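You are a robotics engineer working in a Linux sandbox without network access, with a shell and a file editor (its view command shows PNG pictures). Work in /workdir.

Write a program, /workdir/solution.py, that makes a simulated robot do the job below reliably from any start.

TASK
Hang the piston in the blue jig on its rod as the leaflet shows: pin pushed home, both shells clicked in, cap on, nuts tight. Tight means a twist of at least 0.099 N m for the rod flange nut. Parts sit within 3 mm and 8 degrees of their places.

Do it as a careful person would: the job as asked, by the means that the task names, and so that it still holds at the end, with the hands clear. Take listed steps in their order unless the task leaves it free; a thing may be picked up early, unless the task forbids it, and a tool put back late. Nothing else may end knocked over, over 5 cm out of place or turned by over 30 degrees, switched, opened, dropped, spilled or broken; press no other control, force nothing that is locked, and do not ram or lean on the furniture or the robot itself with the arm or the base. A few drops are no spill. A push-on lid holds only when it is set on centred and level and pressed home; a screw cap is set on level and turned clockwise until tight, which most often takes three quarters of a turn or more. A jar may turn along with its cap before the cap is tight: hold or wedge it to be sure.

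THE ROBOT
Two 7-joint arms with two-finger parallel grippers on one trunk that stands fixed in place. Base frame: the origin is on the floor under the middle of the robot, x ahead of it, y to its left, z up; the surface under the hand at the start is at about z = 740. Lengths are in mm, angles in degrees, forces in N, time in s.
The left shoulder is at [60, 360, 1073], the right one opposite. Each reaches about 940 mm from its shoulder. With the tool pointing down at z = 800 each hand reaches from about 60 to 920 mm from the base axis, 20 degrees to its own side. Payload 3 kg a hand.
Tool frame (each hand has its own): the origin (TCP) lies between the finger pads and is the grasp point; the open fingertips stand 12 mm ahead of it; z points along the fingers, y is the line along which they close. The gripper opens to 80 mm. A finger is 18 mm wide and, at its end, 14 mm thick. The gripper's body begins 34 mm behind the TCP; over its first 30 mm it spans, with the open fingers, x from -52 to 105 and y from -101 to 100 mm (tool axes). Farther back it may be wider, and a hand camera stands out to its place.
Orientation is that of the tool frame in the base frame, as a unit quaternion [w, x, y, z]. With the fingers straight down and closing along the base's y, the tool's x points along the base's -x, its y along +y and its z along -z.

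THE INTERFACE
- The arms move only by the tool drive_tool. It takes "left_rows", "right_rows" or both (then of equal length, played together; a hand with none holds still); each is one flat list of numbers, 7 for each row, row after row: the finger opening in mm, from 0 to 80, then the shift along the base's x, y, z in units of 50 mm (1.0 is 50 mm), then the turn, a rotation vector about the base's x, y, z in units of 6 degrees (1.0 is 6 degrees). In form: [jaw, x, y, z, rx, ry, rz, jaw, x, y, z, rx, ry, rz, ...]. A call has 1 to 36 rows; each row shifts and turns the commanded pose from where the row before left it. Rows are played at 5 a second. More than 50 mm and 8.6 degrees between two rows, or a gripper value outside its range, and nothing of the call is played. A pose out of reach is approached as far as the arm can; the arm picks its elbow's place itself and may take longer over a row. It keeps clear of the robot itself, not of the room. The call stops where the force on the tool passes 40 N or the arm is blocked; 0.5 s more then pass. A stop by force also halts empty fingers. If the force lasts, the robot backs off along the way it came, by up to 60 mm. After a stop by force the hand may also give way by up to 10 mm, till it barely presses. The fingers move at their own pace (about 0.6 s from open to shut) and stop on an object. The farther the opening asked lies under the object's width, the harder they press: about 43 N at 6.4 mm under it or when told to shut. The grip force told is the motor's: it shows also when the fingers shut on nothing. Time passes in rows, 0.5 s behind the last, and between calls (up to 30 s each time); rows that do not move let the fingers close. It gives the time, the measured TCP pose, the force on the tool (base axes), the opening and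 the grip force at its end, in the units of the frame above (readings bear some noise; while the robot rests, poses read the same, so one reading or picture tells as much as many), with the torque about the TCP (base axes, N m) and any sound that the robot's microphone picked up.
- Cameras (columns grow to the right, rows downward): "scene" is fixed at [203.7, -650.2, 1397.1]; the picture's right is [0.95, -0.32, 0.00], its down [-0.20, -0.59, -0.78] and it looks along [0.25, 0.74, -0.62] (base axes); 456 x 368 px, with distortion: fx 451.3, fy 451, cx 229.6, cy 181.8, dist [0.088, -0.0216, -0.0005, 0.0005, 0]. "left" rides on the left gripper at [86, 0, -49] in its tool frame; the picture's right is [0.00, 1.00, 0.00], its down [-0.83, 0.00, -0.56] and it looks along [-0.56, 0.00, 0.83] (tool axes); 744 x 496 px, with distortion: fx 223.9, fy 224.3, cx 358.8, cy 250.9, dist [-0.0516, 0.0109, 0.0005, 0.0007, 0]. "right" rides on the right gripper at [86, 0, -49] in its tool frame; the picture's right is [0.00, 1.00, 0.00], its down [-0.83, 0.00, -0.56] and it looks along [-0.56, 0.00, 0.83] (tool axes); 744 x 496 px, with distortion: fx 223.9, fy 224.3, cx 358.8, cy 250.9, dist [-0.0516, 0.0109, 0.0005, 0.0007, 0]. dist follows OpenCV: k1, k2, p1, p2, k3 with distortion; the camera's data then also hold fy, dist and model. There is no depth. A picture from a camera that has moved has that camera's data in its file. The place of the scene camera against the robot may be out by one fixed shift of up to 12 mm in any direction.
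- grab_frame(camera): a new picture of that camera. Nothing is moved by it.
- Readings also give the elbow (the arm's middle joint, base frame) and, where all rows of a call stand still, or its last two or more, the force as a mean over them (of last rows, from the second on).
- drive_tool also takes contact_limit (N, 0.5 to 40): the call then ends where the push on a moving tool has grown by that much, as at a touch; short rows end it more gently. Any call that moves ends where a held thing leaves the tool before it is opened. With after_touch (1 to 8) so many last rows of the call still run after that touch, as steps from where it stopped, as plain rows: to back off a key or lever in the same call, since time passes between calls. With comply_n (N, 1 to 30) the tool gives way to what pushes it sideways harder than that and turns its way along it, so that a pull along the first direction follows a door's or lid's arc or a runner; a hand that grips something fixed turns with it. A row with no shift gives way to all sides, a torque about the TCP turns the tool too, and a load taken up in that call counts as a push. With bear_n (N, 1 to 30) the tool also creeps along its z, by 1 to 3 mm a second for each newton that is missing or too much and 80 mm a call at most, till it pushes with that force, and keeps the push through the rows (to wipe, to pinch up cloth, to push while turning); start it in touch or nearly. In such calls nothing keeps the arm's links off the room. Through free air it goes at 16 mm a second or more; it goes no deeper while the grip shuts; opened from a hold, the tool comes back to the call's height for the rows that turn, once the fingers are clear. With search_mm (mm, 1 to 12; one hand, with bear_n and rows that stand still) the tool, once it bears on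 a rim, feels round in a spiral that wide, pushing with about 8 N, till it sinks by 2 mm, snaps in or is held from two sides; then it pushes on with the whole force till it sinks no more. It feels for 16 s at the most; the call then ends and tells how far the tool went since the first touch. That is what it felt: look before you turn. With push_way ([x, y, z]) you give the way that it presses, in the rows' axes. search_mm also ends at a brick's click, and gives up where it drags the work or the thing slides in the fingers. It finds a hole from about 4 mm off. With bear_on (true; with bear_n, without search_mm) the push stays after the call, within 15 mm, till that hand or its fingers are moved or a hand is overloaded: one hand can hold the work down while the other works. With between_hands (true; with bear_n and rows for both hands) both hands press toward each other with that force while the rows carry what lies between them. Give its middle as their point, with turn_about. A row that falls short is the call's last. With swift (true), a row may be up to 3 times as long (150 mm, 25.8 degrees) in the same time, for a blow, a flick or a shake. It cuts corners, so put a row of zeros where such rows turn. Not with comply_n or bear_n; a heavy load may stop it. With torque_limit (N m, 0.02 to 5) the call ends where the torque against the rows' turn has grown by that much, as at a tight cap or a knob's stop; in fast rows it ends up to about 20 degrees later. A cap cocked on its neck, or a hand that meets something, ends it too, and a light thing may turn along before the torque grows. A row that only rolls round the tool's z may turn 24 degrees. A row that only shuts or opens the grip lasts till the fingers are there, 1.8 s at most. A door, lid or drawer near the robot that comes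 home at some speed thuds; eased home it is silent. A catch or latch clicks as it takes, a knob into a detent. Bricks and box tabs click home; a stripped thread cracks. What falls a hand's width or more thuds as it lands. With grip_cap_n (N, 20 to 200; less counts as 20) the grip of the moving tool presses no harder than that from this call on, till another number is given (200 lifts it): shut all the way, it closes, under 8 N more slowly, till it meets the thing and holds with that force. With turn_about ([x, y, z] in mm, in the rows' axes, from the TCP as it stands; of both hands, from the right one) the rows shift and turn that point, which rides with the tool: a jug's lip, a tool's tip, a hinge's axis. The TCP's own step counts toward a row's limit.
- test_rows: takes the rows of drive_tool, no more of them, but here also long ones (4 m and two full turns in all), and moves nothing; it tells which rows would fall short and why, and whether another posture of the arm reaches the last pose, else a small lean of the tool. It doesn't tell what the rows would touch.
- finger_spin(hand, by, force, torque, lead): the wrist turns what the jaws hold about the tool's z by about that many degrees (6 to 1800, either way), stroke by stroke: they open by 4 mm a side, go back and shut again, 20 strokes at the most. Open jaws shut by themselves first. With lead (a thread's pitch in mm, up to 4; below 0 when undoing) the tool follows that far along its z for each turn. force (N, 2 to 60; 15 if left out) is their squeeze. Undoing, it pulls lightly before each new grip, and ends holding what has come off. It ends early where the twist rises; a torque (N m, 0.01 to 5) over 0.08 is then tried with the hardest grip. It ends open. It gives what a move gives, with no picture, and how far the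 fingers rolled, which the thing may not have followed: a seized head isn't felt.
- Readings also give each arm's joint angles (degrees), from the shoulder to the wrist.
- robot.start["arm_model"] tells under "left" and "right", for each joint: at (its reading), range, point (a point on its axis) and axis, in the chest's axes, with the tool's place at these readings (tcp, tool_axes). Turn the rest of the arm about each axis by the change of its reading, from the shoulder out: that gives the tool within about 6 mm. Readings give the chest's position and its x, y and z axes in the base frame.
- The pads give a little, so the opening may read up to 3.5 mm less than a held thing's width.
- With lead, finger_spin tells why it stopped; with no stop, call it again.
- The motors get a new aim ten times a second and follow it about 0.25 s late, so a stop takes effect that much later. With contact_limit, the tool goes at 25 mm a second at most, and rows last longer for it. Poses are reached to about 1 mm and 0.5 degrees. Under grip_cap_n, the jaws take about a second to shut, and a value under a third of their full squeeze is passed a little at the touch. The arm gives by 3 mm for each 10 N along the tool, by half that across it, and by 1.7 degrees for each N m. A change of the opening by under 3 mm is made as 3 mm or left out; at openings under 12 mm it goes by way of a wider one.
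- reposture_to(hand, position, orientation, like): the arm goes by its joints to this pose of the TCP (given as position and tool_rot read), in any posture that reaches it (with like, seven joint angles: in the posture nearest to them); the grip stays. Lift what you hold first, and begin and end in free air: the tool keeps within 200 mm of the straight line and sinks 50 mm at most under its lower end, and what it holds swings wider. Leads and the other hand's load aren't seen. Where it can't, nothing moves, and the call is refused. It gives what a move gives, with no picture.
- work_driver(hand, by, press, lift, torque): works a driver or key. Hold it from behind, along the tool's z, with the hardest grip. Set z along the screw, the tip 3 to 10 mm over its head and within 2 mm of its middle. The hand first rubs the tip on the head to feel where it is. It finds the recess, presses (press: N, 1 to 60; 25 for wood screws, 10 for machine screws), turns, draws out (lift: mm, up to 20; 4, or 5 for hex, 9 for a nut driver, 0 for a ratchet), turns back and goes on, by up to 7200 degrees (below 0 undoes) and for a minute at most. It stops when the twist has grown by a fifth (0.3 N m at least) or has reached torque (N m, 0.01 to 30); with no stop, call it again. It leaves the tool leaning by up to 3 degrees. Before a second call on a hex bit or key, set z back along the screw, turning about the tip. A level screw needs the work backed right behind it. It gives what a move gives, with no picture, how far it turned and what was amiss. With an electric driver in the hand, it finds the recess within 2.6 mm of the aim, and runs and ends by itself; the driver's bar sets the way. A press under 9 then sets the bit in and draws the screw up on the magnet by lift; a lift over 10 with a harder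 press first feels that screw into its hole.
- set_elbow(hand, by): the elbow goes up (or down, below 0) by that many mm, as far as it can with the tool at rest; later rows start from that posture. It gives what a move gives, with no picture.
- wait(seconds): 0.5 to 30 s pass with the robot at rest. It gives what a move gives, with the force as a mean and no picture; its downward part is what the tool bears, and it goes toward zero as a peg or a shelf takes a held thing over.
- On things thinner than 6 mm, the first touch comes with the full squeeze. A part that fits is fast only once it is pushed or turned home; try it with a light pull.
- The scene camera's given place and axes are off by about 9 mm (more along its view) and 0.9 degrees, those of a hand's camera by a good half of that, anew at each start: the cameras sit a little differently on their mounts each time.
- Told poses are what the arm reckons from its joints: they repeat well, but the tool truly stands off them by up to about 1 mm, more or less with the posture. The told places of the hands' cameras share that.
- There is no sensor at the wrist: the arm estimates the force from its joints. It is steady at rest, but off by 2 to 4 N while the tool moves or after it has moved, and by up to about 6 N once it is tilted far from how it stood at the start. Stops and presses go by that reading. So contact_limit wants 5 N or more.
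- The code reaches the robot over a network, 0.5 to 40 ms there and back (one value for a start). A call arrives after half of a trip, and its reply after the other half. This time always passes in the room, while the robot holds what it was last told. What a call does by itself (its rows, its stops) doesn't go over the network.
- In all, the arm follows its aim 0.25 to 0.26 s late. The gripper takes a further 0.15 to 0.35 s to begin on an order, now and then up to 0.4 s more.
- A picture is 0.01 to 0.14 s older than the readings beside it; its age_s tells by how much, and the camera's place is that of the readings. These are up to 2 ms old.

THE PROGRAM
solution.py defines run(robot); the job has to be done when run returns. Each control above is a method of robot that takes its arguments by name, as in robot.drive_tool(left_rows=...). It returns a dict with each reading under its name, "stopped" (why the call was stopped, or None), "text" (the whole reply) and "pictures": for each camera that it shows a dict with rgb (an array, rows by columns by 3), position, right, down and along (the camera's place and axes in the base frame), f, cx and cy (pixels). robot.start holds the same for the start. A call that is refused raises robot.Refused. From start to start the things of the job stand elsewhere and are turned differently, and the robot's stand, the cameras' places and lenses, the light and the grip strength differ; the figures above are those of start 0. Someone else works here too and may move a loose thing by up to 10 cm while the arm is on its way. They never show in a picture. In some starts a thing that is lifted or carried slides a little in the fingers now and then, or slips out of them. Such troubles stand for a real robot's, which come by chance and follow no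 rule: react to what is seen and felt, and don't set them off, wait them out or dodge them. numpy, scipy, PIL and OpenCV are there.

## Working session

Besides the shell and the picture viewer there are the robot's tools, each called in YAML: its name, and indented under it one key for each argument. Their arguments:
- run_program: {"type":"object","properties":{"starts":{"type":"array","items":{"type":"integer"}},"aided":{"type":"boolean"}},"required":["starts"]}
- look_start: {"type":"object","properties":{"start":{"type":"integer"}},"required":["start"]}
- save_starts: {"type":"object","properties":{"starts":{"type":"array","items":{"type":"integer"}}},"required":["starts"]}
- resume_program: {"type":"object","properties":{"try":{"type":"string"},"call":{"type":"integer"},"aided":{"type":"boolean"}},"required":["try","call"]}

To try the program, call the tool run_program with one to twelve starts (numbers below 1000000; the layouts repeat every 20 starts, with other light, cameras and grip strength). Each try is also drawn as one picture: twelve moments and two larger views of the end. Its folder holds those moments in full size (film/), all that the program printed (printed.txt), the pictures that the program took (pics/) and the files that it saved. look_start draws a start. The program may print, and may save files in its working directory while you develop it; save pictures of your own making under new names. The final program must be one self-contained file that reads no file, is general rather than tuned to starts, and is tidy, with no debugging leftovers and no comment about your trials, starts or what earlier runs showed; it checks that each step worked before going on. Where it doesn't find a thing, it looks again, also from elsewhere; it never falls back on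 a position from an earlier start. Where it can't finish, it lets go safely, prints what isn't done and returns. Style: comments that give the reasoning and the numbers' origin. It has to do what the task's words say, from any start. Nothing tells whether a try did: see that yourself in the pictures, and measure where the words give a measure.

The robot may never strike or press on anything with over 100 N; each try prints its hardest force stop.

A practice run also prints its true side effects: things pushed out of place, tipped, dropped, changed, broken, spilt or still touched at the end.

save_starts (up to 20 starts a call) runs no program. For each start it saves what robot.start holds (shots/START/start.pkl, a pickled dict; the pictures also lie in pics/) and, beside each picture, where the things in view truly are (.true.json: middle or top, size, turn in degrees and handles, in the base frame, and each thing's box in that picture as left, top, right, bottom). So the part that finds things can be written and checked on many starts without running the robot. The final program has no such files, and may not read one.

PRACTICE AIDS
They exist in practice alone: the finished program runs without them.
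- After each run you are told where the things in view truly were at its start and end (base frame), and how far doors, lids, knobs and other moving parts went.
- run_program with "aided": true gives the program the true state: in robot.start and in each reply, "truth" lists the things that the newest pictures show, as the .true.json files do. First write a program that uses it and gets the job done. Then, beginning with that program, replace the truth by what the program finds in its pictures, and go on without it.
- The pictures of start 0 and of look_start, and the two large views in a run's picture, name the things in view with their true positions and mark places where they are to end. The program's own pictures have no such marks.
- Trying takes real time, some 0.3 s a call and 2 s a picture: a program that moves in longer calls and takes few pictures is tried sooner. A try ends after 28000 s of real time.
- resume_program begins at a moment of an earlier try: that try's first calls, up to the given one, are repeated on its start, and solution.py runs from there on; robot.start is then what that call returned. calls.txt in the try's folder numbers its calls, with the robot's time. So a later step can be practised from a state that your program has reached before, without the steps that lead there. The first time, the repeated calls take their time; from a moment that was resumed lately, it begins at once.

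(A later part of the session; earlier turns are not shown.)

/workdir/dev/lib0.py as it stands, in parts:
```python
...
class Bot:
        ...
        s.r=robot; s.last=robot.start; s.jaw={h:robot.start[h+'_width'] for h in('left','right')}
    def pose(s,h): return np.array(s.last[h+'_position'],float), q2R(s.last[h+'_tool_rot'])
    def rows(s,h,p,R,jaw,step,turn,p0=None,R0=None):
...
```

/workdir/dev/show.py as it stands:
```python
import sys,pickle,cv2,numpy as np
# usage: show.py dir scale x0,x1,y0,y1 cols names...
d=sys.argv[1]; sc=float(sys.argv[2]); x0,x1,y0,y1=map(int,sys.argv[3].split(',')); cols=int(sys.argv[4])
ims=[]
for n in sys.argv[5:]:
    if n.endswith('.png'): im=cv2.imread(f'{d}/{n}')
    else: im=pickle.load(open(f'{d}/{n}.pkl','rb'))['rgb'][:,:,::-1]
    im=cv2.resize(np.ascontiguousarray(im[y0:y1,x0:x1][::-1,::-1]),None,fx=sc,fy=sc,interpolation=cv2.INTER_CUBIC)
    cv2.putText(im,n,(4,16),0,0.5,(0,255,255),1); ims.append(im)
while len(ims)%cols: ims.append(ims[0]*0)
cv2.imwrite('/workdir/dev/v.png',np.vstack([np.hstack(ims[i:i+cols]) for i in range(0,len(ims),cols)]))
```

run_program:
  starts: [0]

```text
start 0: the program ran to its end; ended at 59 s after 51 calls; force stops 2, the hardest at 62 N; side effects: none; picture: runs/004_start0/film.png
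truly, at the start (base frame, mm): short connecting rod middle [406.0, 174.0, 751.0], turned -149.0 degrees; short wrist pin middle [614.0, -113.0, 757.0], turned -96.0 degrees; rod cap middle [593.0, 78.0, 754.0], turned -42.0 degrees; copper bearing shell middle [570.0, -300.0, 749.0], turned 143.0 degrees; silver bearing shell middle [342.0, 44.0, 749.0], turned 119.0 degrees; rod flange nut middle [326.0, -141.0, 746.0], turned -169.0 degrees; rod flange nut middle [453.0, -159.0, 746.0], turned -152.0 degrees; shell board middle [610.0, -153.0, 751.0], turned 174.0 degrees; leaflet middle [798.0, 22.0, 873.0], turned -82.0 degrees; new piston middle [500.0, 0.0, 779.0], turned -180.0 degrees; scrap tray middle [530.0, -430.0, 755.0], turned -90.0 degrees
truly, at the end (base frame, mm): short connecting rod middle [406.0, 174.0, 751.0], turned -149.0 degrees; short wrist pin middle [614.0, -113.0, 757.0], turned -96.0 degrees; rod cap middle [593.0, 78.0, 754.0], turned -42.0 degrees; copper bearing shell middle [570.0, -300.0, 749.0], turned 143.0 degrees; silver bearing shell middle [342.0, 44.0, 749.0], turned 119.0 degrees; rod flange nut middle [326.0, -141.0, 746.0], turned -169.0 degrees; rod flange nut middle [453.0, -159.0, 746.0], turned -152.0 degrees; new piston middle [500.0, 0.0, 779.0], turned -180.0 degrees; shell board middle [610.0, -153.0, 751.0], turned 174.0 degrees; leaflet middle [798.0, 22.0, 873.0], turned -82.0 degrees
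.2] rot 0.3 F [-1.2, 0.3, 0.1] w 80.0 J [1.6, 15.7, 33.6, 118.8, -11.8, 48.4, -97.8] t 29.5
left at [514.1   2.5 937. ] err [-0.   0.  -0.3] rot 0.1 F [-0.9, 0.1, -0.2] w 80.0 J [4.9, 15.7, 35.0, 124.4, -26.7, 39.1, -111.3] t 30.9
left at [504.6  26.4 965. ] err [-0.   0.1  0.3] rot 0.3 F [0.5, 0.3, 0.6] w 80.0 J [12.1, 12.6, 28.0, 119.6, -17.5, 55.6, -49.3] t 33.2
left at [ 4.445e+02 -7.000e-01  9.573e+02] err [-0.6 -0.7 -0.2] rot 0.3 F [-0.7, 0.2, 0.7] w 80.0 J [19.7, 5.7, 23.5, 130.1, -3.0, 44.7, 45.1] t 36.4
left at [ 4.515e+02 -1.000e-01  8.888e+02] err [-0.2 -0.1 -0. ] rot 0.3 F [0.2, 0.2, 1.7] w 80.0 J [25.9, 12.3, 16.2, 136.5, -33.8, 24.4, 71.6] t 37.4
left at [379.7  50.2 999.8] err [-0.3  0.2 -0.2] rot 0.7 F [-1.0, -0.4, -0.9] w 80.0 J [23.7, -13.1, 20.3, 143.9, 6.0, 48.0, 39.2] t 38.7
STOP stopped in row 6 (left hand): the force on the tool passed its limit at 62 N (the readings are from after the stop); the commanded pose is now the measured one
left at [385.6  44.8 804.7] err [ 0.2  0.8 14.6] rot 2.1 F [-1.0, -2.4, -0.9] w 80.0 J [20.4, 26.5, 17.2, 126.9, 13.8, 54.8, 27.3] t 40.7
left at [349.2  43.7 816.4] err [ 0.1 -0.3  0.7] rot 0.3 F [0.8, -0.5, 0.8] w 80.0 J [36.7, 12.3, 9.5, 150.3, -7.4, 17.9, 53.1] t 42.2
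left at [ 449.4  248.8 1050.1] err [-0.6 -1.2  0.1] rot 0.5 F [-0.8, 0.1, 0.6] w 80.0 J [19.8, -23.4, -3.7, 146.1, -1.6, 57.5, 17.0] t 45.4
right at [ 500.1  -99.9 1100.2] err [0.1 0.1 0.2] rot 0.3 F [-0.9, -0.3, -1.0] w 20.4 J [15.9, -7.6, 14.2, 122.6, 1.7, 64.9, 29.4] t 47.3
left at [ 500.5   51.  1174.4] err [ 0.5 -0.1  1. ] rot 0.3 F [-2.3, 1.1, 0.7] w 80.0 J [74.2, -21.8, -45.3, 132.1, 49.0, 45.0, -93.3] t 50.4
right at [ 500.3 -100.1 1100. ] err [ 0.3 -0.1  0. ] rot 0.6 F [0.3, -1.4, -0.6] w 20.4 J [20.9, -7.5, 9.3, 122.8, 1.3, 64.6, -61.1] t 53.4
left at [ 500.3  -19.7 1152.7] err [ 0.3 -0.8 -0.7] rot 0.3 F [-1.8, 0.9, -0.4] w 80.0 J [80.8, -11.4, -45.9, 127.4, 59.8, 42.5, -96.7] t 54.3
right at [ 500.1 -100.  1100.1] err [0.1 0.  0.1] rot 0.2 F [-1.6, -1.5, -1.2] w 0.0 J [20.8, -7.6, 9.4, 122.8, 1.3, 64.6, -60.4] t 55.7
right at [ 500.1 -100.  1100.1] err [0. 0. 0.] rot 0.0 F [-1.6, -1.7, -1.3] w 0.0 J [20.8, -7.6, 9.4, 122.8, 1.3, 64.6, -60.4] t 56.4
right at [ 499.7 -100.7 1100. ] err [-0.3 -0.7  0. ] rot 0.2 F [-2.3, -1.8, -0.1] w 49.9 J [18.5, -7.8, 11.6, 123.1, 1.7, 64.4, -20.7] t 58.1
left at [ 500.5  -18.5 1144.9] err [0.5 0.4 1.5] rot 0.3 F [-0.4, 2.9, 4.1] w 79.8 J [80.9, -10.9, -46.4, 127.8, 61.3, 42.7, -98.4] t 58.8
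```

```bash
cd /workdir; grep -A1 STOP runs/004_start0/printed.txt | cut -c1-200; python3 dev/show.py runs/004_start0 2 160,560,100,420 2 g0 g1 g2 g3
```

```text
STOP stopped in row 9 (left hand): the force on the tool passed its limit at 40 N (the readings are from after the stop); the commanded pose is now the measured one
left at [588.   90.2 855. ] err [-1.6  3.   9.6] rot 2.5 F [-0.8, 1.0, 1.4] w 80.0 J [10.0, 26.9, 17.1, 117.4, -11.4, 37.9, -33.2] t 17.5
--
STOP stopped in row 6 (left hand): the force on the tool passed its limit at 62 N (the readings are from after the stop); the commanded pose is now the measured one
left at [385.6  44.8 804.7] err [ 0.2  0.8 14.6] rot 2.1 F [-1.0, -2.4, -0.9] w 80.0 J [20.4, 26.5, 17.2, 126.9, 13.8, 54.8, 27.3] t 40.7
```

View /workdir/dev/v.png

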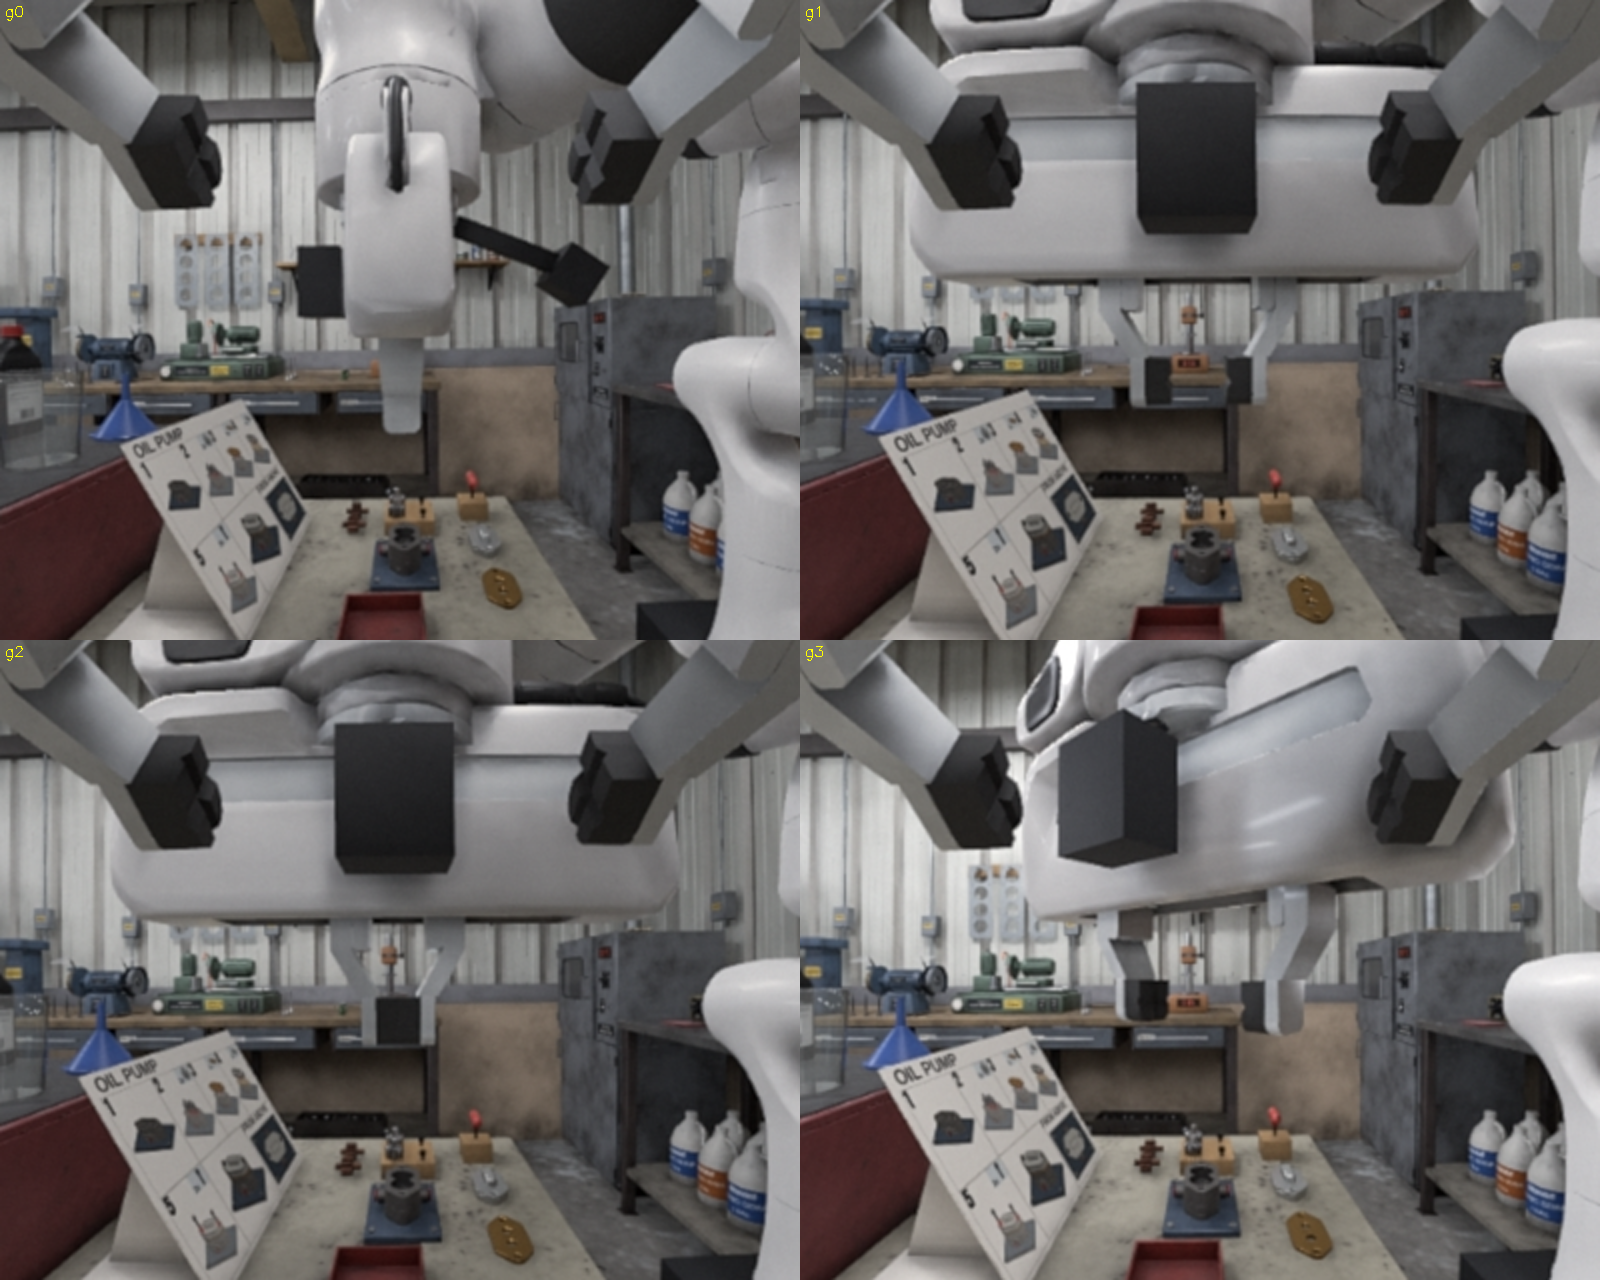

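```bash
cd /workdir; python3 dev/show.py runs/004_start0 2.4 200,520,110,400 2 rod rod_a rod_b rod_c
```

```text
(no output)
```

View /workdir/dev/v.png

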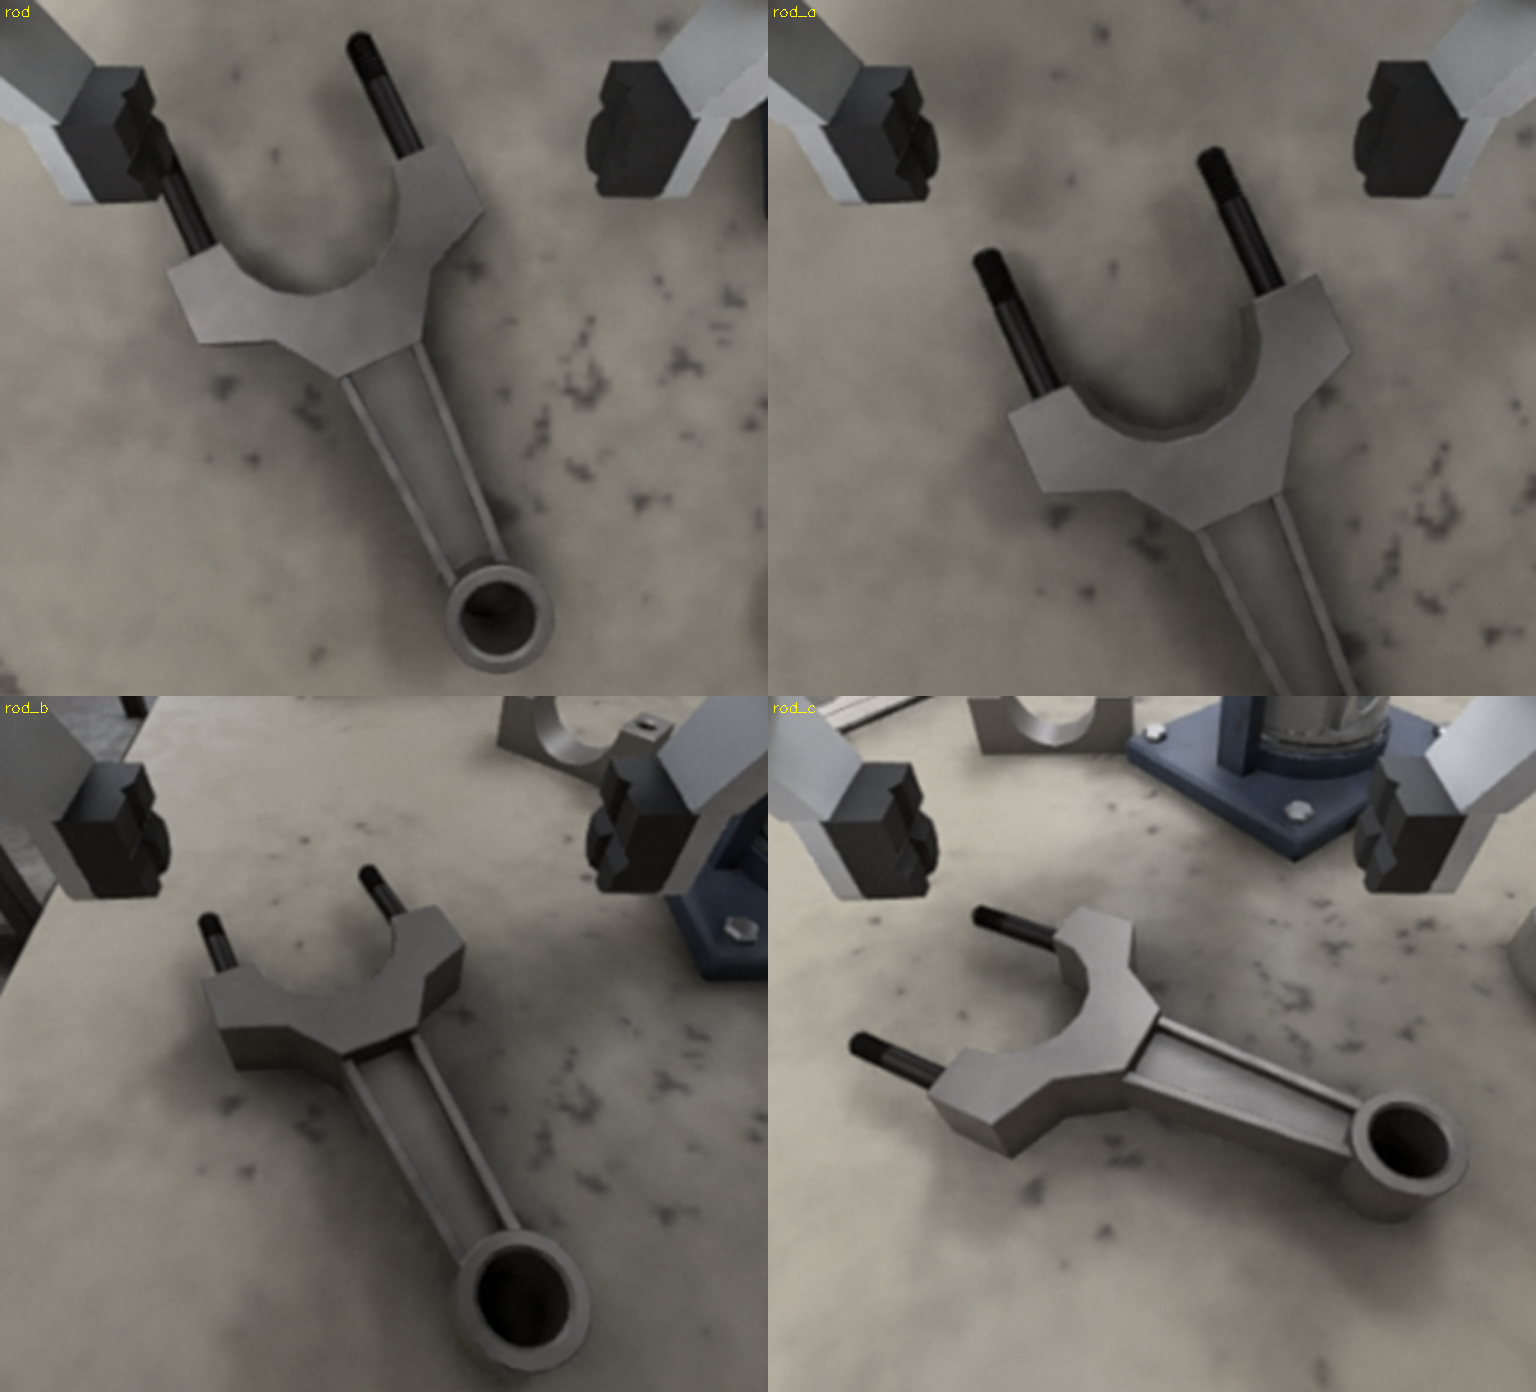

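```bash
cd /workdir; cat > dev/ba.py <<'E'
import sys,pickle,cv2,numpy as np,itertools
from scipy.spatial.transform import Rotation as Rot
from scipy.optimize import least_squares
def load(d,n): return pickle.load(open(f'{d}/{n}.pkl','rb'))
def pose(p,c):
    R=np.array([p['right'],p['down'],p['along']],float); u,_,v=np.linalg.svd(R); R=u@v
    return np.array(p['position'])+R.T@c[:3], Rot.from_rotvec(np.radians(c[3:6])).as_matrix()@R
def K(p): return np.array([[p['f'],0,p['cx']],[0,p['fy'],p['cy']],[0,0,1]])
def proj(p,c,P):
    t,R=pose(p,c); X=(P-t)@R.T; x=X[...,0]/X[...,2]; y=X[...,1]/X[...,2]; k1,k2,p1,p2,k3=p['dist']
    r=x*x+y*y; g=1+r*(k1+r*(k2+r*k3))
    return np.stack([p['f']*(x*g+2*p1*x*y+p2*(r+2*x*x))+p['cx'],p['fy']*(y*g+p1*(r+2*y*y)+2*p2*x*y)+p['cy']],-1)
def ray(p,c,uv):
    n=cv2.undistortPointsIter(np.array(uv,float).reshape(-1,1,2),K(p),np.array(p['dist']),None,None,(3,30,1e-9)).reshape(-1,2)
    t,R=pose(p,c); return t,np.c_[n,np.ones(len(n))]@R
def onz(p,c,uv,z):
    t,d=ray(p,c,uv); return t+d*((z-t[2])/d[:,2:3])
def ortho(p,c,o,u,v,w,h,res):
    a,b=np.meshgrid(np.arange(w)*res,np.arange(h)*res)
    P=np.array(o)+a[...,None]*np.array(u)+b[...,None]*np.array(v)
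    uv=proj(p,c,P).astype(np.float32)
    return cv2.remap(p['rgb'],uv[...,0],uv[...,1],cv2.INTER_CUBIC)
if __name__=='__main__':
    d='runs/004_start0'; names='rod rod_a rod_b rod_c cap j0 j1 j2 j3 j4 j5 j6 j7 ag_b'.split()
    ps=[load(d,n) for n in names]
    c=np.zeros(6)
    sift=cv2.SIFT_create(contrastThreshold=0.01)
    for it in range(2):
        F=[]
        for p in ps:
            im=cv2.cvtColor(ortho(p,c,[250,-250,740],[1,0,0],[0,1,0],900,1200,0.5),cv2.COLOR_RGB2GRAY)
            k,de=sift.detectAndCompute(im,None); xy=np.array([q.pt for q in k])*0.5+[250,-250]
            uv=proj(p,c,np.c_[xy,np.full(len(xy),740)]); ok=(uv[:,0]>10)&(uv[:,0]<734)&(uv[:,1]>5)&(uv[:,1]<290)
            F.append((xy[ok],uv[ok],de[ok]))
        M=[]
        for i,j in itertools.combinations(range(len(ps)),2):
            ms=cv2.BFMatcher().knnMatch(F[i][2],F[j][2],k=2)
            m=np.array([(a.queryIdx,a.trainIdx) for a,b in ms if a.distance<0.7*b.distance and np.linalg.norm(F[i][0][a.queryIdx]-F[j][0][a.trainIdx])<(20,2.5)[it]])
            if len(m)>5: M.append((i,j,F[i][1][m[:,0]],F[j][1][m[:,1]]))
        def res(x): return np.concatenate([(proj(ps[j],x,onz(ps[i],x,a,x[6]))-b).ravel() for i,j,a,b in M])
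        r=least_squares(res,np.r_[c,740],loss='cauchy',f_scale=0.5); c=r.x[:6]
        print(r.x.round(2),len(r.fun),np.median(abs(r.fun)))
    np.save('dev/c0.npy',c)
E
python3 dev/ba.py
```

```text
[-4.4000e-01  4.7000e+00 -6.2000e-01 -1.5000e-01  1.0000e-02 -6.6000e-01
  7.4078e+02] 7348 0.3431732761165165
[-4.5000e-01  4.5900e+00 -6.0000e-01 -1.4000e-01  1.0000e-02 -6.6000e-01
  7.4073e+02] 6534 0.2910562248983126
```

```bash
cd /workdir; cat > dev/o1.py <<'E'
from ba import *
c=np.load('dev/c0.npy'); d='runs/004_start0'
def grid(p,o,u,v,a0,a1,b0,b1,res=0.15):
    # plane through o, u to the right, v up
    u=np.array(u,float);v=np.array(v,float)
    w=int((a1-a0)/res);h=int((b1-b0)/res)
    im=ortho(p,c,np.array(o)+a0*u+b1*v,u,-v,w,h,res)[:,:,::-1].copy()
    im=np.clip(im*1.4,0,255).astype(np.uint8)
    for a in range(int(np.ceil(a0/10))*10,int(a1),10):
        for b in range(int(np.ceil(b0/10))*10,int(b1),10):
            cv2.drawMarker(im,(int(round((a-a0)/res)),int(round((b1-b)/res))),(0,255,0),0,5,1)
        cv2.putText(im,str(a),(int((a-a0)/res)-8,10),0,0.35,(0,255,255))
    for b in range(int(np.ceil(b0/10))*10,int(b1),10): cv2.putText(im,str(b),(0,int((b1-b)/res)+3),0,0.35,(0,255,255))
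    return im
if __name__=='__main__':
    a=np.radians(31); u=np.array([np.sin(a),-np.cos(a),0]); v=np.array([np.cos(a),np.sin(a),0])
    i1=grid(load(d,'rod'),np.array([406,174,762])-v*69,u,v,-45,45,-20,160,0.2)
    i2=grid(load(d,'j7'),[470,0,740],[0,-1,0],[0,0,1],-60,60,0,180,0.2)
    i3=grid(load(d,'j0'),[500,0,795],[0,-1,0],[1,0,0],-60,60,-90,90,0.2)
    h=min(i.shape[0] for i in (i1,i2,i3))
    cv2.imwrite('dev/v.png',np.hstack([i1[:h],i2[:h],i3[:h]]))
E
PYTHONPATH=dev python3 dev/o1.py
```

```text
Traceback (most recent call last):
  File "/workdir/dev/o1.py", line 1, in <module>
    from ba import *
  File "/workdir/dev/ba.py", line 1, in <module>
    import sys,pickle,cv2,numpy as np,itertools
ModuleNotFoundError: No module named 'cv2'
```

View /workdir/dev/v.png

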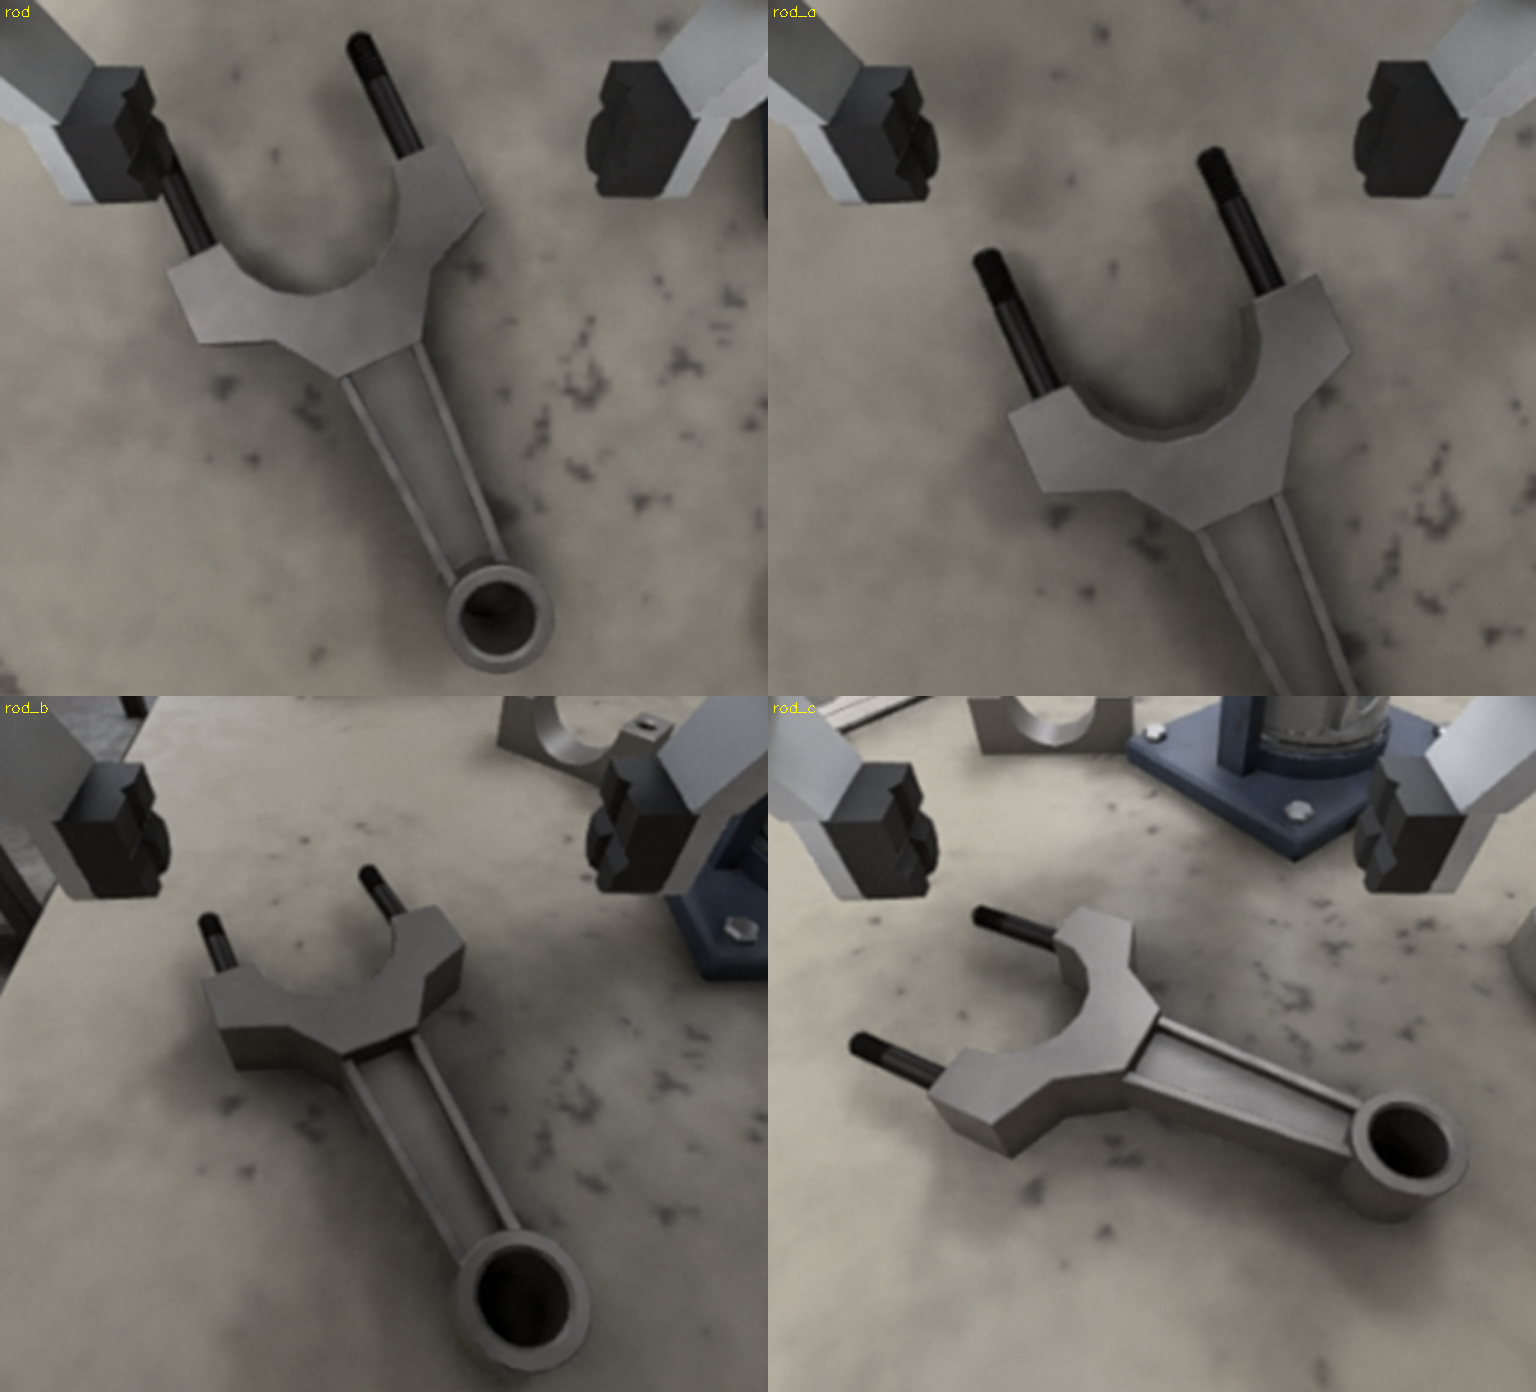

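```bash
cd /workdir; python3 dev/o1.py
```

```text
(no output)
```

View /workdir/dev/v.png

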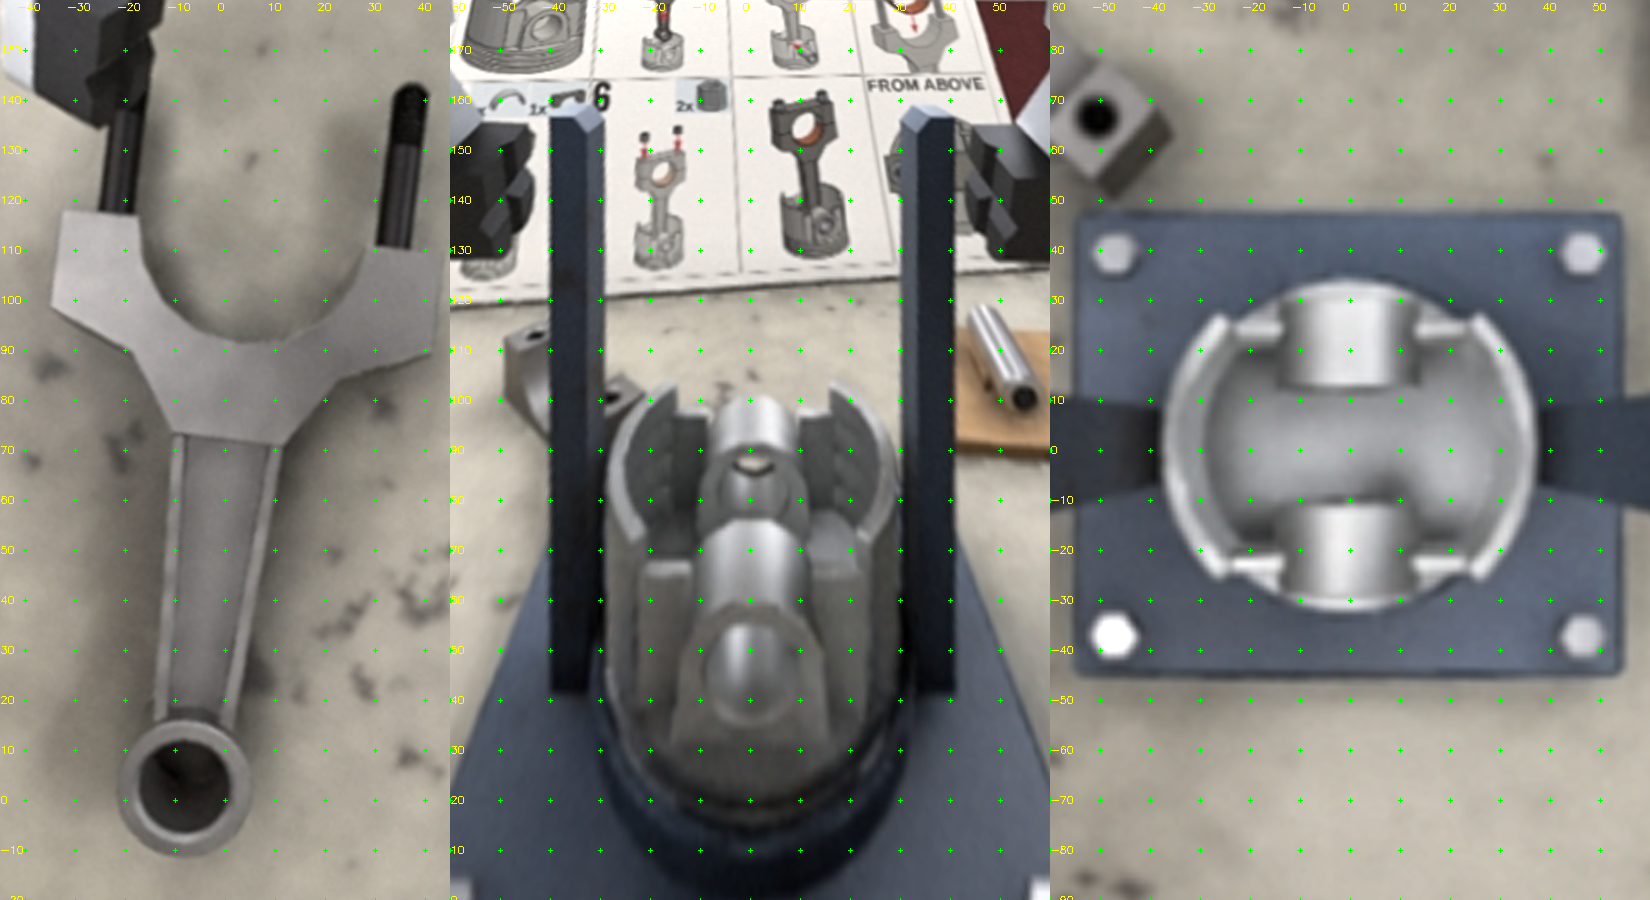

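```bash
cd /workdir; mkdir -p src; cat > src/a_geom.py <<'E'
import cv2
import numpy as np
from scipy import ndimage
from scipy.spatial.transform import Rotation

# ---------------------------------------------------------------------------------------------
# Poses: 4 x 4 matrices, mm and degrees
# ---------------------------------------------------------------------------------------------


def turn(vector):
    return Rotation.from_rotvec(np.radians(np.asarray(vector, float))).as_matrix()


def turn_of(R):
    return np.degrees(Rotation.from_matrix(R[:3, :3]).as_rotvec())


def pose(p=(0, 0, 0), R=np.eye(3)):
    T = np.eye(4)
    T[:3, :3], T[:3, 3] = R[:3, :3], p
    return T


def shift(x, y, z):
    return pose((x, y, z))


def rx(a):
    return pose(R=turn((a, 0, 0)))


def ry(a):
    return pose(R=turn((0, a, 0)))


def rz(a):
    return pose(R=turn((0, 0, a)))


def nudge(v):
    """The pose for a shift v[:3] and a rotation vector v[3:]."""
    return pose(v[:3], turn(v[3:6]))


def inv(T):
    return pose(-T[:3, :3].T @ T[:3, 3], T[:3, :3].T)


def apply(T, P):
    return np.asarray(P, float) @ T[:3, :3].T + T[:3, 3]


def norm(v):
    return np.linalg.norm(v, axis=-1)


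def unit(v):
    return np.asarray(v, float) / np.maximum(norm(v), 1e-9)[..., None]


def angle(u, v):
    return float(np.degrees(np.arccos(np.clip(unit(u) @ unit(v), -1, 1))))


def gap(A, B):
    """Distance and angle between two poses."""
    return float(norm(A[:3, 3] - B[:3, 3])), float(norm(turn_of(inv(A) @ B)))


# ---------------------------------------------------------------------------------------------
# Solids: unions of prisms, with their edges and an exact test of what they hide
# ---------------------------------------------------------------------------------------------


def arc(r, a0, a1, n, centre=(0, 0)):
    a = np.radians(np.linspace(a0, a1, n))
    return np.c_[r * np.cos(a), r * np.sin(a)] + centre


def circle(r, centre=(0, 0), n=24):
    return arc(r, 0, 360, n + 1, centre)[:-1]


def rect(u0, u1, v0, v1):
    return np.array([[u0, v0], [u1, v0], [u1, v1], [u0, v1]], float)


def mirrored(half):
    """A closed outline from its half at u >= 0."""
    half = np.asarray(half, float)
    other = half[::-1] * (-1, 1)
    return np.vstack([half, other[np.abs(other[:, 0]) > 1e-6]])


class Prism:
    """Closed 2-D loops (an outline, then holes) drawn along one axis from lo to hi.

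    The loops' coordinates are (y, z) along x, (x, z) along y and (x, y) along z. A prism that
    is not drawn only hides what lies behind it.
    """

    def __init__(self, axis, lo, hi, *loops, drawn=True):
        self.axis, self.lo, self.hi, self.drawn = axis, lo, hi, drawn
        self.plane = [i for i in range(3) if i != axis]
        self.a = np.vstack(loops).astype(float)
        self.b = np.vstack([np.roll(loop, -1, 0) for loop in loops]).astype(float)
        self.before = np.vstack([np.roll(loop, 1, 0) for loop in loops]).astype(float)

    def lift(self, flat, level):
        P = np.empty((len(flat), 3))
        P[:, self.plane], P[:, self.axis] = flat, level
        return P

    def edges(self):
        """Ends of all edges, and the normals of the two faces at a smooth one (else zeros)."""
        n1, n2 = (unit(d[:, ::-1] * (1, -1)) for d in (self.a - self.before, self.b - self.a))
        smooth = ((n1 * n2).sum(1) > np.cos(np.radians(24)))[:, None]
        none = np.zeros((2 * len(self.a), 3))
        lo, hi = self.lift(self.a, self.lo), self.lift(self.a, self.hi)
        return (np.vstack([lo, hi, lo]),
                np.vstack([self.lift(self.b, self.lo), self.lift(self.b, self.hi), hi]),
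                np.vstack([none, self.lift(n1 * smooth, 0)]),
                np.vstack([none, self.lift(n2 * smooth, 0)]))

    def contains(self, flat):
        a, b = self.a, self.b
        u, v = flat[:, :1], flat[:, 1:]
        spans = (a[:, 1] > v) != (b[:, 1] > v)
        at = a[:, 0] + (v - a[:, 1]) * (b[:, 0] - a[:, 0]) / (b[:, 1] - a[:, 1] + 1e-12)
        return (spans & (at > u)).sum(1) % 2 == 1

    def blocks(self, P, eye):
        """Which of the straight lines from the points P to the eye pass through the prism."""
        d = eye - P
        d = np.where(np.abs(d) < 1e-9, 1e-9, d)
        box = [self.lift(self.a.min(0)[None], self.lo), self.lift(self.a.max(0)[None], self.hi)]
        ta, tb = (box[0] - P) / d, (box[1] - P) / d
        t0 = np.maximum(np.minimum(ta, tb).max(1) - 1e-6, 0)
        t1 = np.minimum(np.maximum(ta, tb).min(1) + 1e-6, 1)
        out = t0 < t1
        i = np.flatnonzero(out)
        if len(i):
            s = (P[i] + d[i] * t0[i, None])[:, self.plane]
            r = (d[i] * (t1 - t0)[i, None])[:, self.plane]
            e, w = self.b - self.a, self.a - s[:, None]
            det = r[:, :1] * e[:, 1] - r[:, 1:] * e[:, 0] + 1e-15
            on_ray = (w[..., 0] * e[:, 1] - w[..., 1] * e[:, 0]) / det
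            on_edge = (w[..., 0] * r[:, 1:] - w[..., 1] * r[:, :1]) / det
            crosses = (on_ray > 0) & (on_ray < 1) & (on_edge >= 0) & (on_edge <= 1)
            out[i] = crosses.any(1) | self.contains(s)
        return out


class Solid:
    def __init__(self, *prisms):
        self.prisms = prisms
        parts = [p.edges() for p in prisms if p.drawn] or [[np.zeros((0, 3))] * 4]
        self.a, self.b, self.n1, self.n2 = (np.vstack(x) for x in zip(*parts))

    def hides(self, P, eye):
        """P and the eye in the solid's own frame; a point on its surface does not hide itself."""
        P = P + 0.5 * unit(eye - P)
        out = np.zeros(len(P), bool)
        for prism in self.prisms:
            i = np.flatnonzero(~out)
            out[i] = prism.blocks(P[i], eye)
        return out

    def outline(self, eye, step):
        """Points about step apart on the edges seen from the eye: (edge index, share along it)."""
        view = eye - self.a
        shown = (self.n1 * view).sum(1) * (self.n2 * view).sum(1) <= 0
        length = norm(self.b - self.a) * shown
        ends = np.cumsum(length)
        s = np.arange(step / 2, ends[-1], step)
        i = np.searchsorted(ends, s)
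        share = 1 - (ends[i] - s) / length[i]
        free = ~self.hides(self.at(i, share), eye)
        return i[free], share[free]

    def at(self, i, share):
        return self.a[i] + (self.b[i] - self.a[i]) * share[:, None]
E
cat > dev/meas.py <<'E'
import sys,pickle; sys.path.insert(0,'/workdir/src')
from a_geom import *
from scipy.optimize import least_squares
class V:
    def __init__(s,d,n):
        p=pickle.load(open(f'{d}/{n}.pkl','rb')); s.p=p; s.n=n
        R=np.array([p['right'],p['down'],p['along']],float).T; u,_,v=np.linalg.svd(R)
        s.T0=pose(p['position'],u@v); s.im=cv2.GaussianBlur(p['rgb'].astype(np.float32),(0,0),0.6)
        s.hand=p.get('hand')
        if 'poses' in p:
            q=p['poses'][s.hand+'_tool_rot']; s.tool=pose(p['poses'][s.hand+'_position'],Rotation.from_quat([*q[1:],q[0]]).as_matrix()); s.w=p['poses'][s.hand+'_width']
    def proj(s,X):
        p=s.p; x=X[...,0]/X[...,2]; y=X[...,1]/X[...,2]; k1,k2,p1,p2,k3=p['dist']
        r=x*x+y*y; g=1+r*(k1+r*(k2+r*k3))
        return np.stack([p['f']*(x*g+2*p1*x*y+p2*(r+2*x*x))+p['cx'],p['fy']*(y*g+p1*(r+2*y*y)+2*p2*x*y)+p['cy']],-1)
def search(im,uv,n,rng):
    o=np.arange(-rng-1,rng+1.01,0.5); t=n[:,::-1]*(1,-1)
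    pr=0
    for k in(-1,0,1):
        q=(uv[:,None]+o[None,:,None]*n[:,None]+k*t[:,None]).astype(np.float32)
        pr=pr+cv2.remap(im,q[...,0],q[...,1],cv2.INTER_CUBIC,borderMode=cv2.BORDER_REPLICATE)/3
    g=norm(pr[:,2:]-pr[:,:-2]); o=o[1:-1]
    pk=(g[:,1:-1]>=g[:,2:])&(g[:,1:-1]>g[:,:-2])
    sc=pk*np.sqrt(g[:,1:-1])*np.exp(-0.5*(o[1:-1]/(rng*0.7))**2); j=sc.argmax(1)+1; r=np.arange(len(j))
    a,b,c=g[r,j-1],g[r,j],g[r,j+1]
    return o[j]+0.25*(a-c)/(a-2*b+c-1e-9), b*(sc.max(1)>0)
def fit(scene,par,free,views,rngs=(4,3,2,1.5,1.5),vmax=290,minc=4,occl=None):
    # scene(par,view)-> (solid, T_cam_obj)
    par=dict(par)
    for rng in rngs:
        obs=[]
        for v in views:
            S,T=scene(par,v); eye=inv(T)[:3,3]
            i,sh=S.outline(eye,1.5*norm(eye)/224)
            X=apply(T,S.at(i,sh)); uv=v.proj(X); tg=v.proj(apply(T,S.at(i,sh)+0.1*unit(S.b[i]-S.a[i])))-uv; n=unit(tg)[:,::-1]*(1,-1)
            ok=(uv[:,0]>5)&(uv[:,0]<738)&(uv[:,1]>5)&((uv[:,1]<vmax)|((abs(uv[:,0]-359)<70)&(uv[:,1]<400)))&(X[:,2]>20)
            if ok.sum()<3: continue
            i,sh,uv,n=i[ok],sh[ok],uv[ok],n[ok]
            d,g=search(v.im,uv,n,rng); ok=g>minc
            obs.append((v,i[ok],sh[ok],(uv+n*d[:,None])[ok],n[ok],np.minimum(g[ok]/15,1)))
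        x0=np.array([par[k] for k in free],float)
        def res(x):
            q={**par,**dict(zip(free,x))}; out=[]
            for v,i,sh,uv,n,w in obs:
                S,T=scene(q,v); out.append(((v.proj(apply(T,S.at(i,sh)))-uv)*n).sum(1)*w)
            return np.r_[np.concatenate(out),(x-x0)*0.05]
        r=least_squares(res,x0,loss='cauchy',f_scale=0.2*rng,max_nfev=8); par.update(zip(free,r.x))
        print(rng,len(r.fun),np.median(abs(r.fun)).round(3))
    print({k:round(float(par[k]),2) for k in free})
    return par
def draw(scene,par,views,sc=4,cols=3,size=(130,130),out='/workdir/dev/v.png',gain=1.3):
    ims=[]
    for v in views:
        S,T=scene(par,v); eye=inv(T)[:3,3]; i,sh=S.outline(eye,1.2*norm(eye)/224); uv=v.proj(apply(T,S.at(i,sh)))
        c=(uv.max(0)+uv.min(0))/2; k=max(1,((uv.max(0)-uv.min(0))/size).max()*1.1); s=sc/k
        M=np.array([[-s,0,size[0]*sc/2+s*c[0]],[0,-s,size[1]*sc/2+s*c[1]]])
        im=cv2.warpAffine(np.clip(v.p['rgb'][:,:,::-1]*gain,0,255).astype(np.uint8),M,(size[0]*sc,size[1]*sc),flags=cv2.INTER_CUBIC)
        for q in uv@M[:,:2].T+M[:,2]: cv2.circle(im,(int(round(q[0])),int(round(q[1]))),0,(0,255,0),-1)
        cv2.putText(im,v.n,(4,14),0,0.5,(0,255,255)); ims.append(im)
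    while len(ims)%cols: ims.append(ims[0]*0)
    cv2.imwrite(out,np.vstack([np.hstack(ims[i:i+cols]) for i in range(0,len(ims),cols)]))
E
cat > dev/m_jig.py <<'E'
from meas import *
d='runs/004_start0'; views=[V(d,n) for n in 'j0 j1 j2 j3 j4 j5 j6 j7 cap'.split()]
c=np.load('dev/c0.npy')
par=dict(x=500,y=0,z=740,a=0,px=55,py=65,ph=12,pi=39,po=49,pw=9,pt=890,ch=4,cz=4,bi=11.5,bo=30,br=14,bz=787,bore=9.3,R=36,r=33,top=806,sa=47,bx=45,by=55,bh=5,br2=5.5,rr=39,rh=760,
 c0=c[0],c1=c[1],c2=c[2],c3=-c[3],c4=-c[4],c5=-c[5])
from functools import lru_cache
@lru_cache(50)
def solid(t):
    p=dict(t)
    post=np.array([[p['pi'],p['ph']],[p['po'],p['ph']],[p['po'],p['pt']-740],[p['pi']+p['ch'],p['pt']-740],[p['pi'],p['pt']-740-p['cz']]])
    bz=p['bz']-740
    boss=np.vstack([arc(p['br'],0,180,13,(0,bz)),[[-p['br']-2,bz-18],[p['br']+2,bz-18]]])
    sk=np.vstack([arc(p['R'],90-p['sa'],90+p['sa'],10),arc(p['r'],90+p['sa'],90-p['sa'],10)])
    return Solid(Prism(2,0,p['ph'],rect(-p['px'],p['px'],-p['py'],p['py'])),Prism(0,-p['pw'],p['pw'],post),Prism(0,-p['pw'],p['pw'],post*(-1,1)),
      Prism(0,p['bi'],p['bo'],boss,circle(p['bore'],(0,bz))),Prism(0,-p['bo'],-p['bi'],boss,circle(p['bore'],(0,bz))),
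      Prism(2,25,p['top']-740,sk),Prism(2,25,p['top']-740,-sk),Prism(2,12,28,circle(36),drawn=False),Prism(2,p['ph'],p['rh']-740,circle(p['rr'],n=36)),
      *[Prism(2,p['ph'],p['ph']+p['bh'],circle(p['br2'],(i*p['bx'],j*p['by']))) for i in(1,-1) for j in(1,-1)])
def scene(p,v):
    S=solid(tuple((k,x) for k,x in p.items() if k not in 'x y z a c0 c1 c2 c3 c4 c5'.split()))
    return S, inv(v.T0@nudge([p['c%d'%i] for i in range(6)]))@shift(p['x'],p['y'],p['z'])@rz(p['a'])
if __name__=='__main__':
    par=fit(scene,par,'x y z a px py pi po pw pt top'.split(),views,(8,5,3))
    par=fit(scene,par,list(par),views,(4,3,2,1.5))
    pickle.dump(par,open('dev/jig.pkl','wb'))
    draw(scene,par,[views[i] for i in(0,2,3,4,6,7)],sc=4,size=(135,160))
E
time python3 dev/m_jig.py
```

```text
8 12261 0.624
5 12252 0.46
3 12130 0.392
{'x': 500.77, 'y': -0.19, 'z': 739.01, 'a': -0.1, 'px': 55.02, 'py': 65.01, 'pi': 39.63, 'po': 48.77, 'pw': 7.88, 'pt': 892.85, 'top': 806.85}
4 12269 0.31
3 11573 0.269
2 11399 0.246
1.5 11168 0.237
{'x': 500.74, 'y': -0.12, 'z': 743.22, 'a': -0.19, 'px': 55.35, 'py': 65.27, 'ph': 7.21, 'pi': 39.79, 'po': 48.95, 'pw': 7.88, 'pt': 888.54, 'ch': 3.21, 'cz': 4.07, 'bi': 12.13, 'bo': 29.7, 'br': 14.34, 'bz': 781.09, 'bore': 9.16, 'R': 35.95, 'r': 32.21, 'top': 802.96, 'sa': 45.71, 'bx': 44.1, 'by': 54.15, 'bh': 6.6, 'br2': 4.39, 'rr': 38.25, 'rh': 754.76, 'c0': -0.5, 'c1': 3.72, 'c2': -0.74, 'c3': -0.05, 'c4': 0.02, 'c5': 0.72}
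real	0m10.322s
user	0m14.159s
sys	0m0.292s
```

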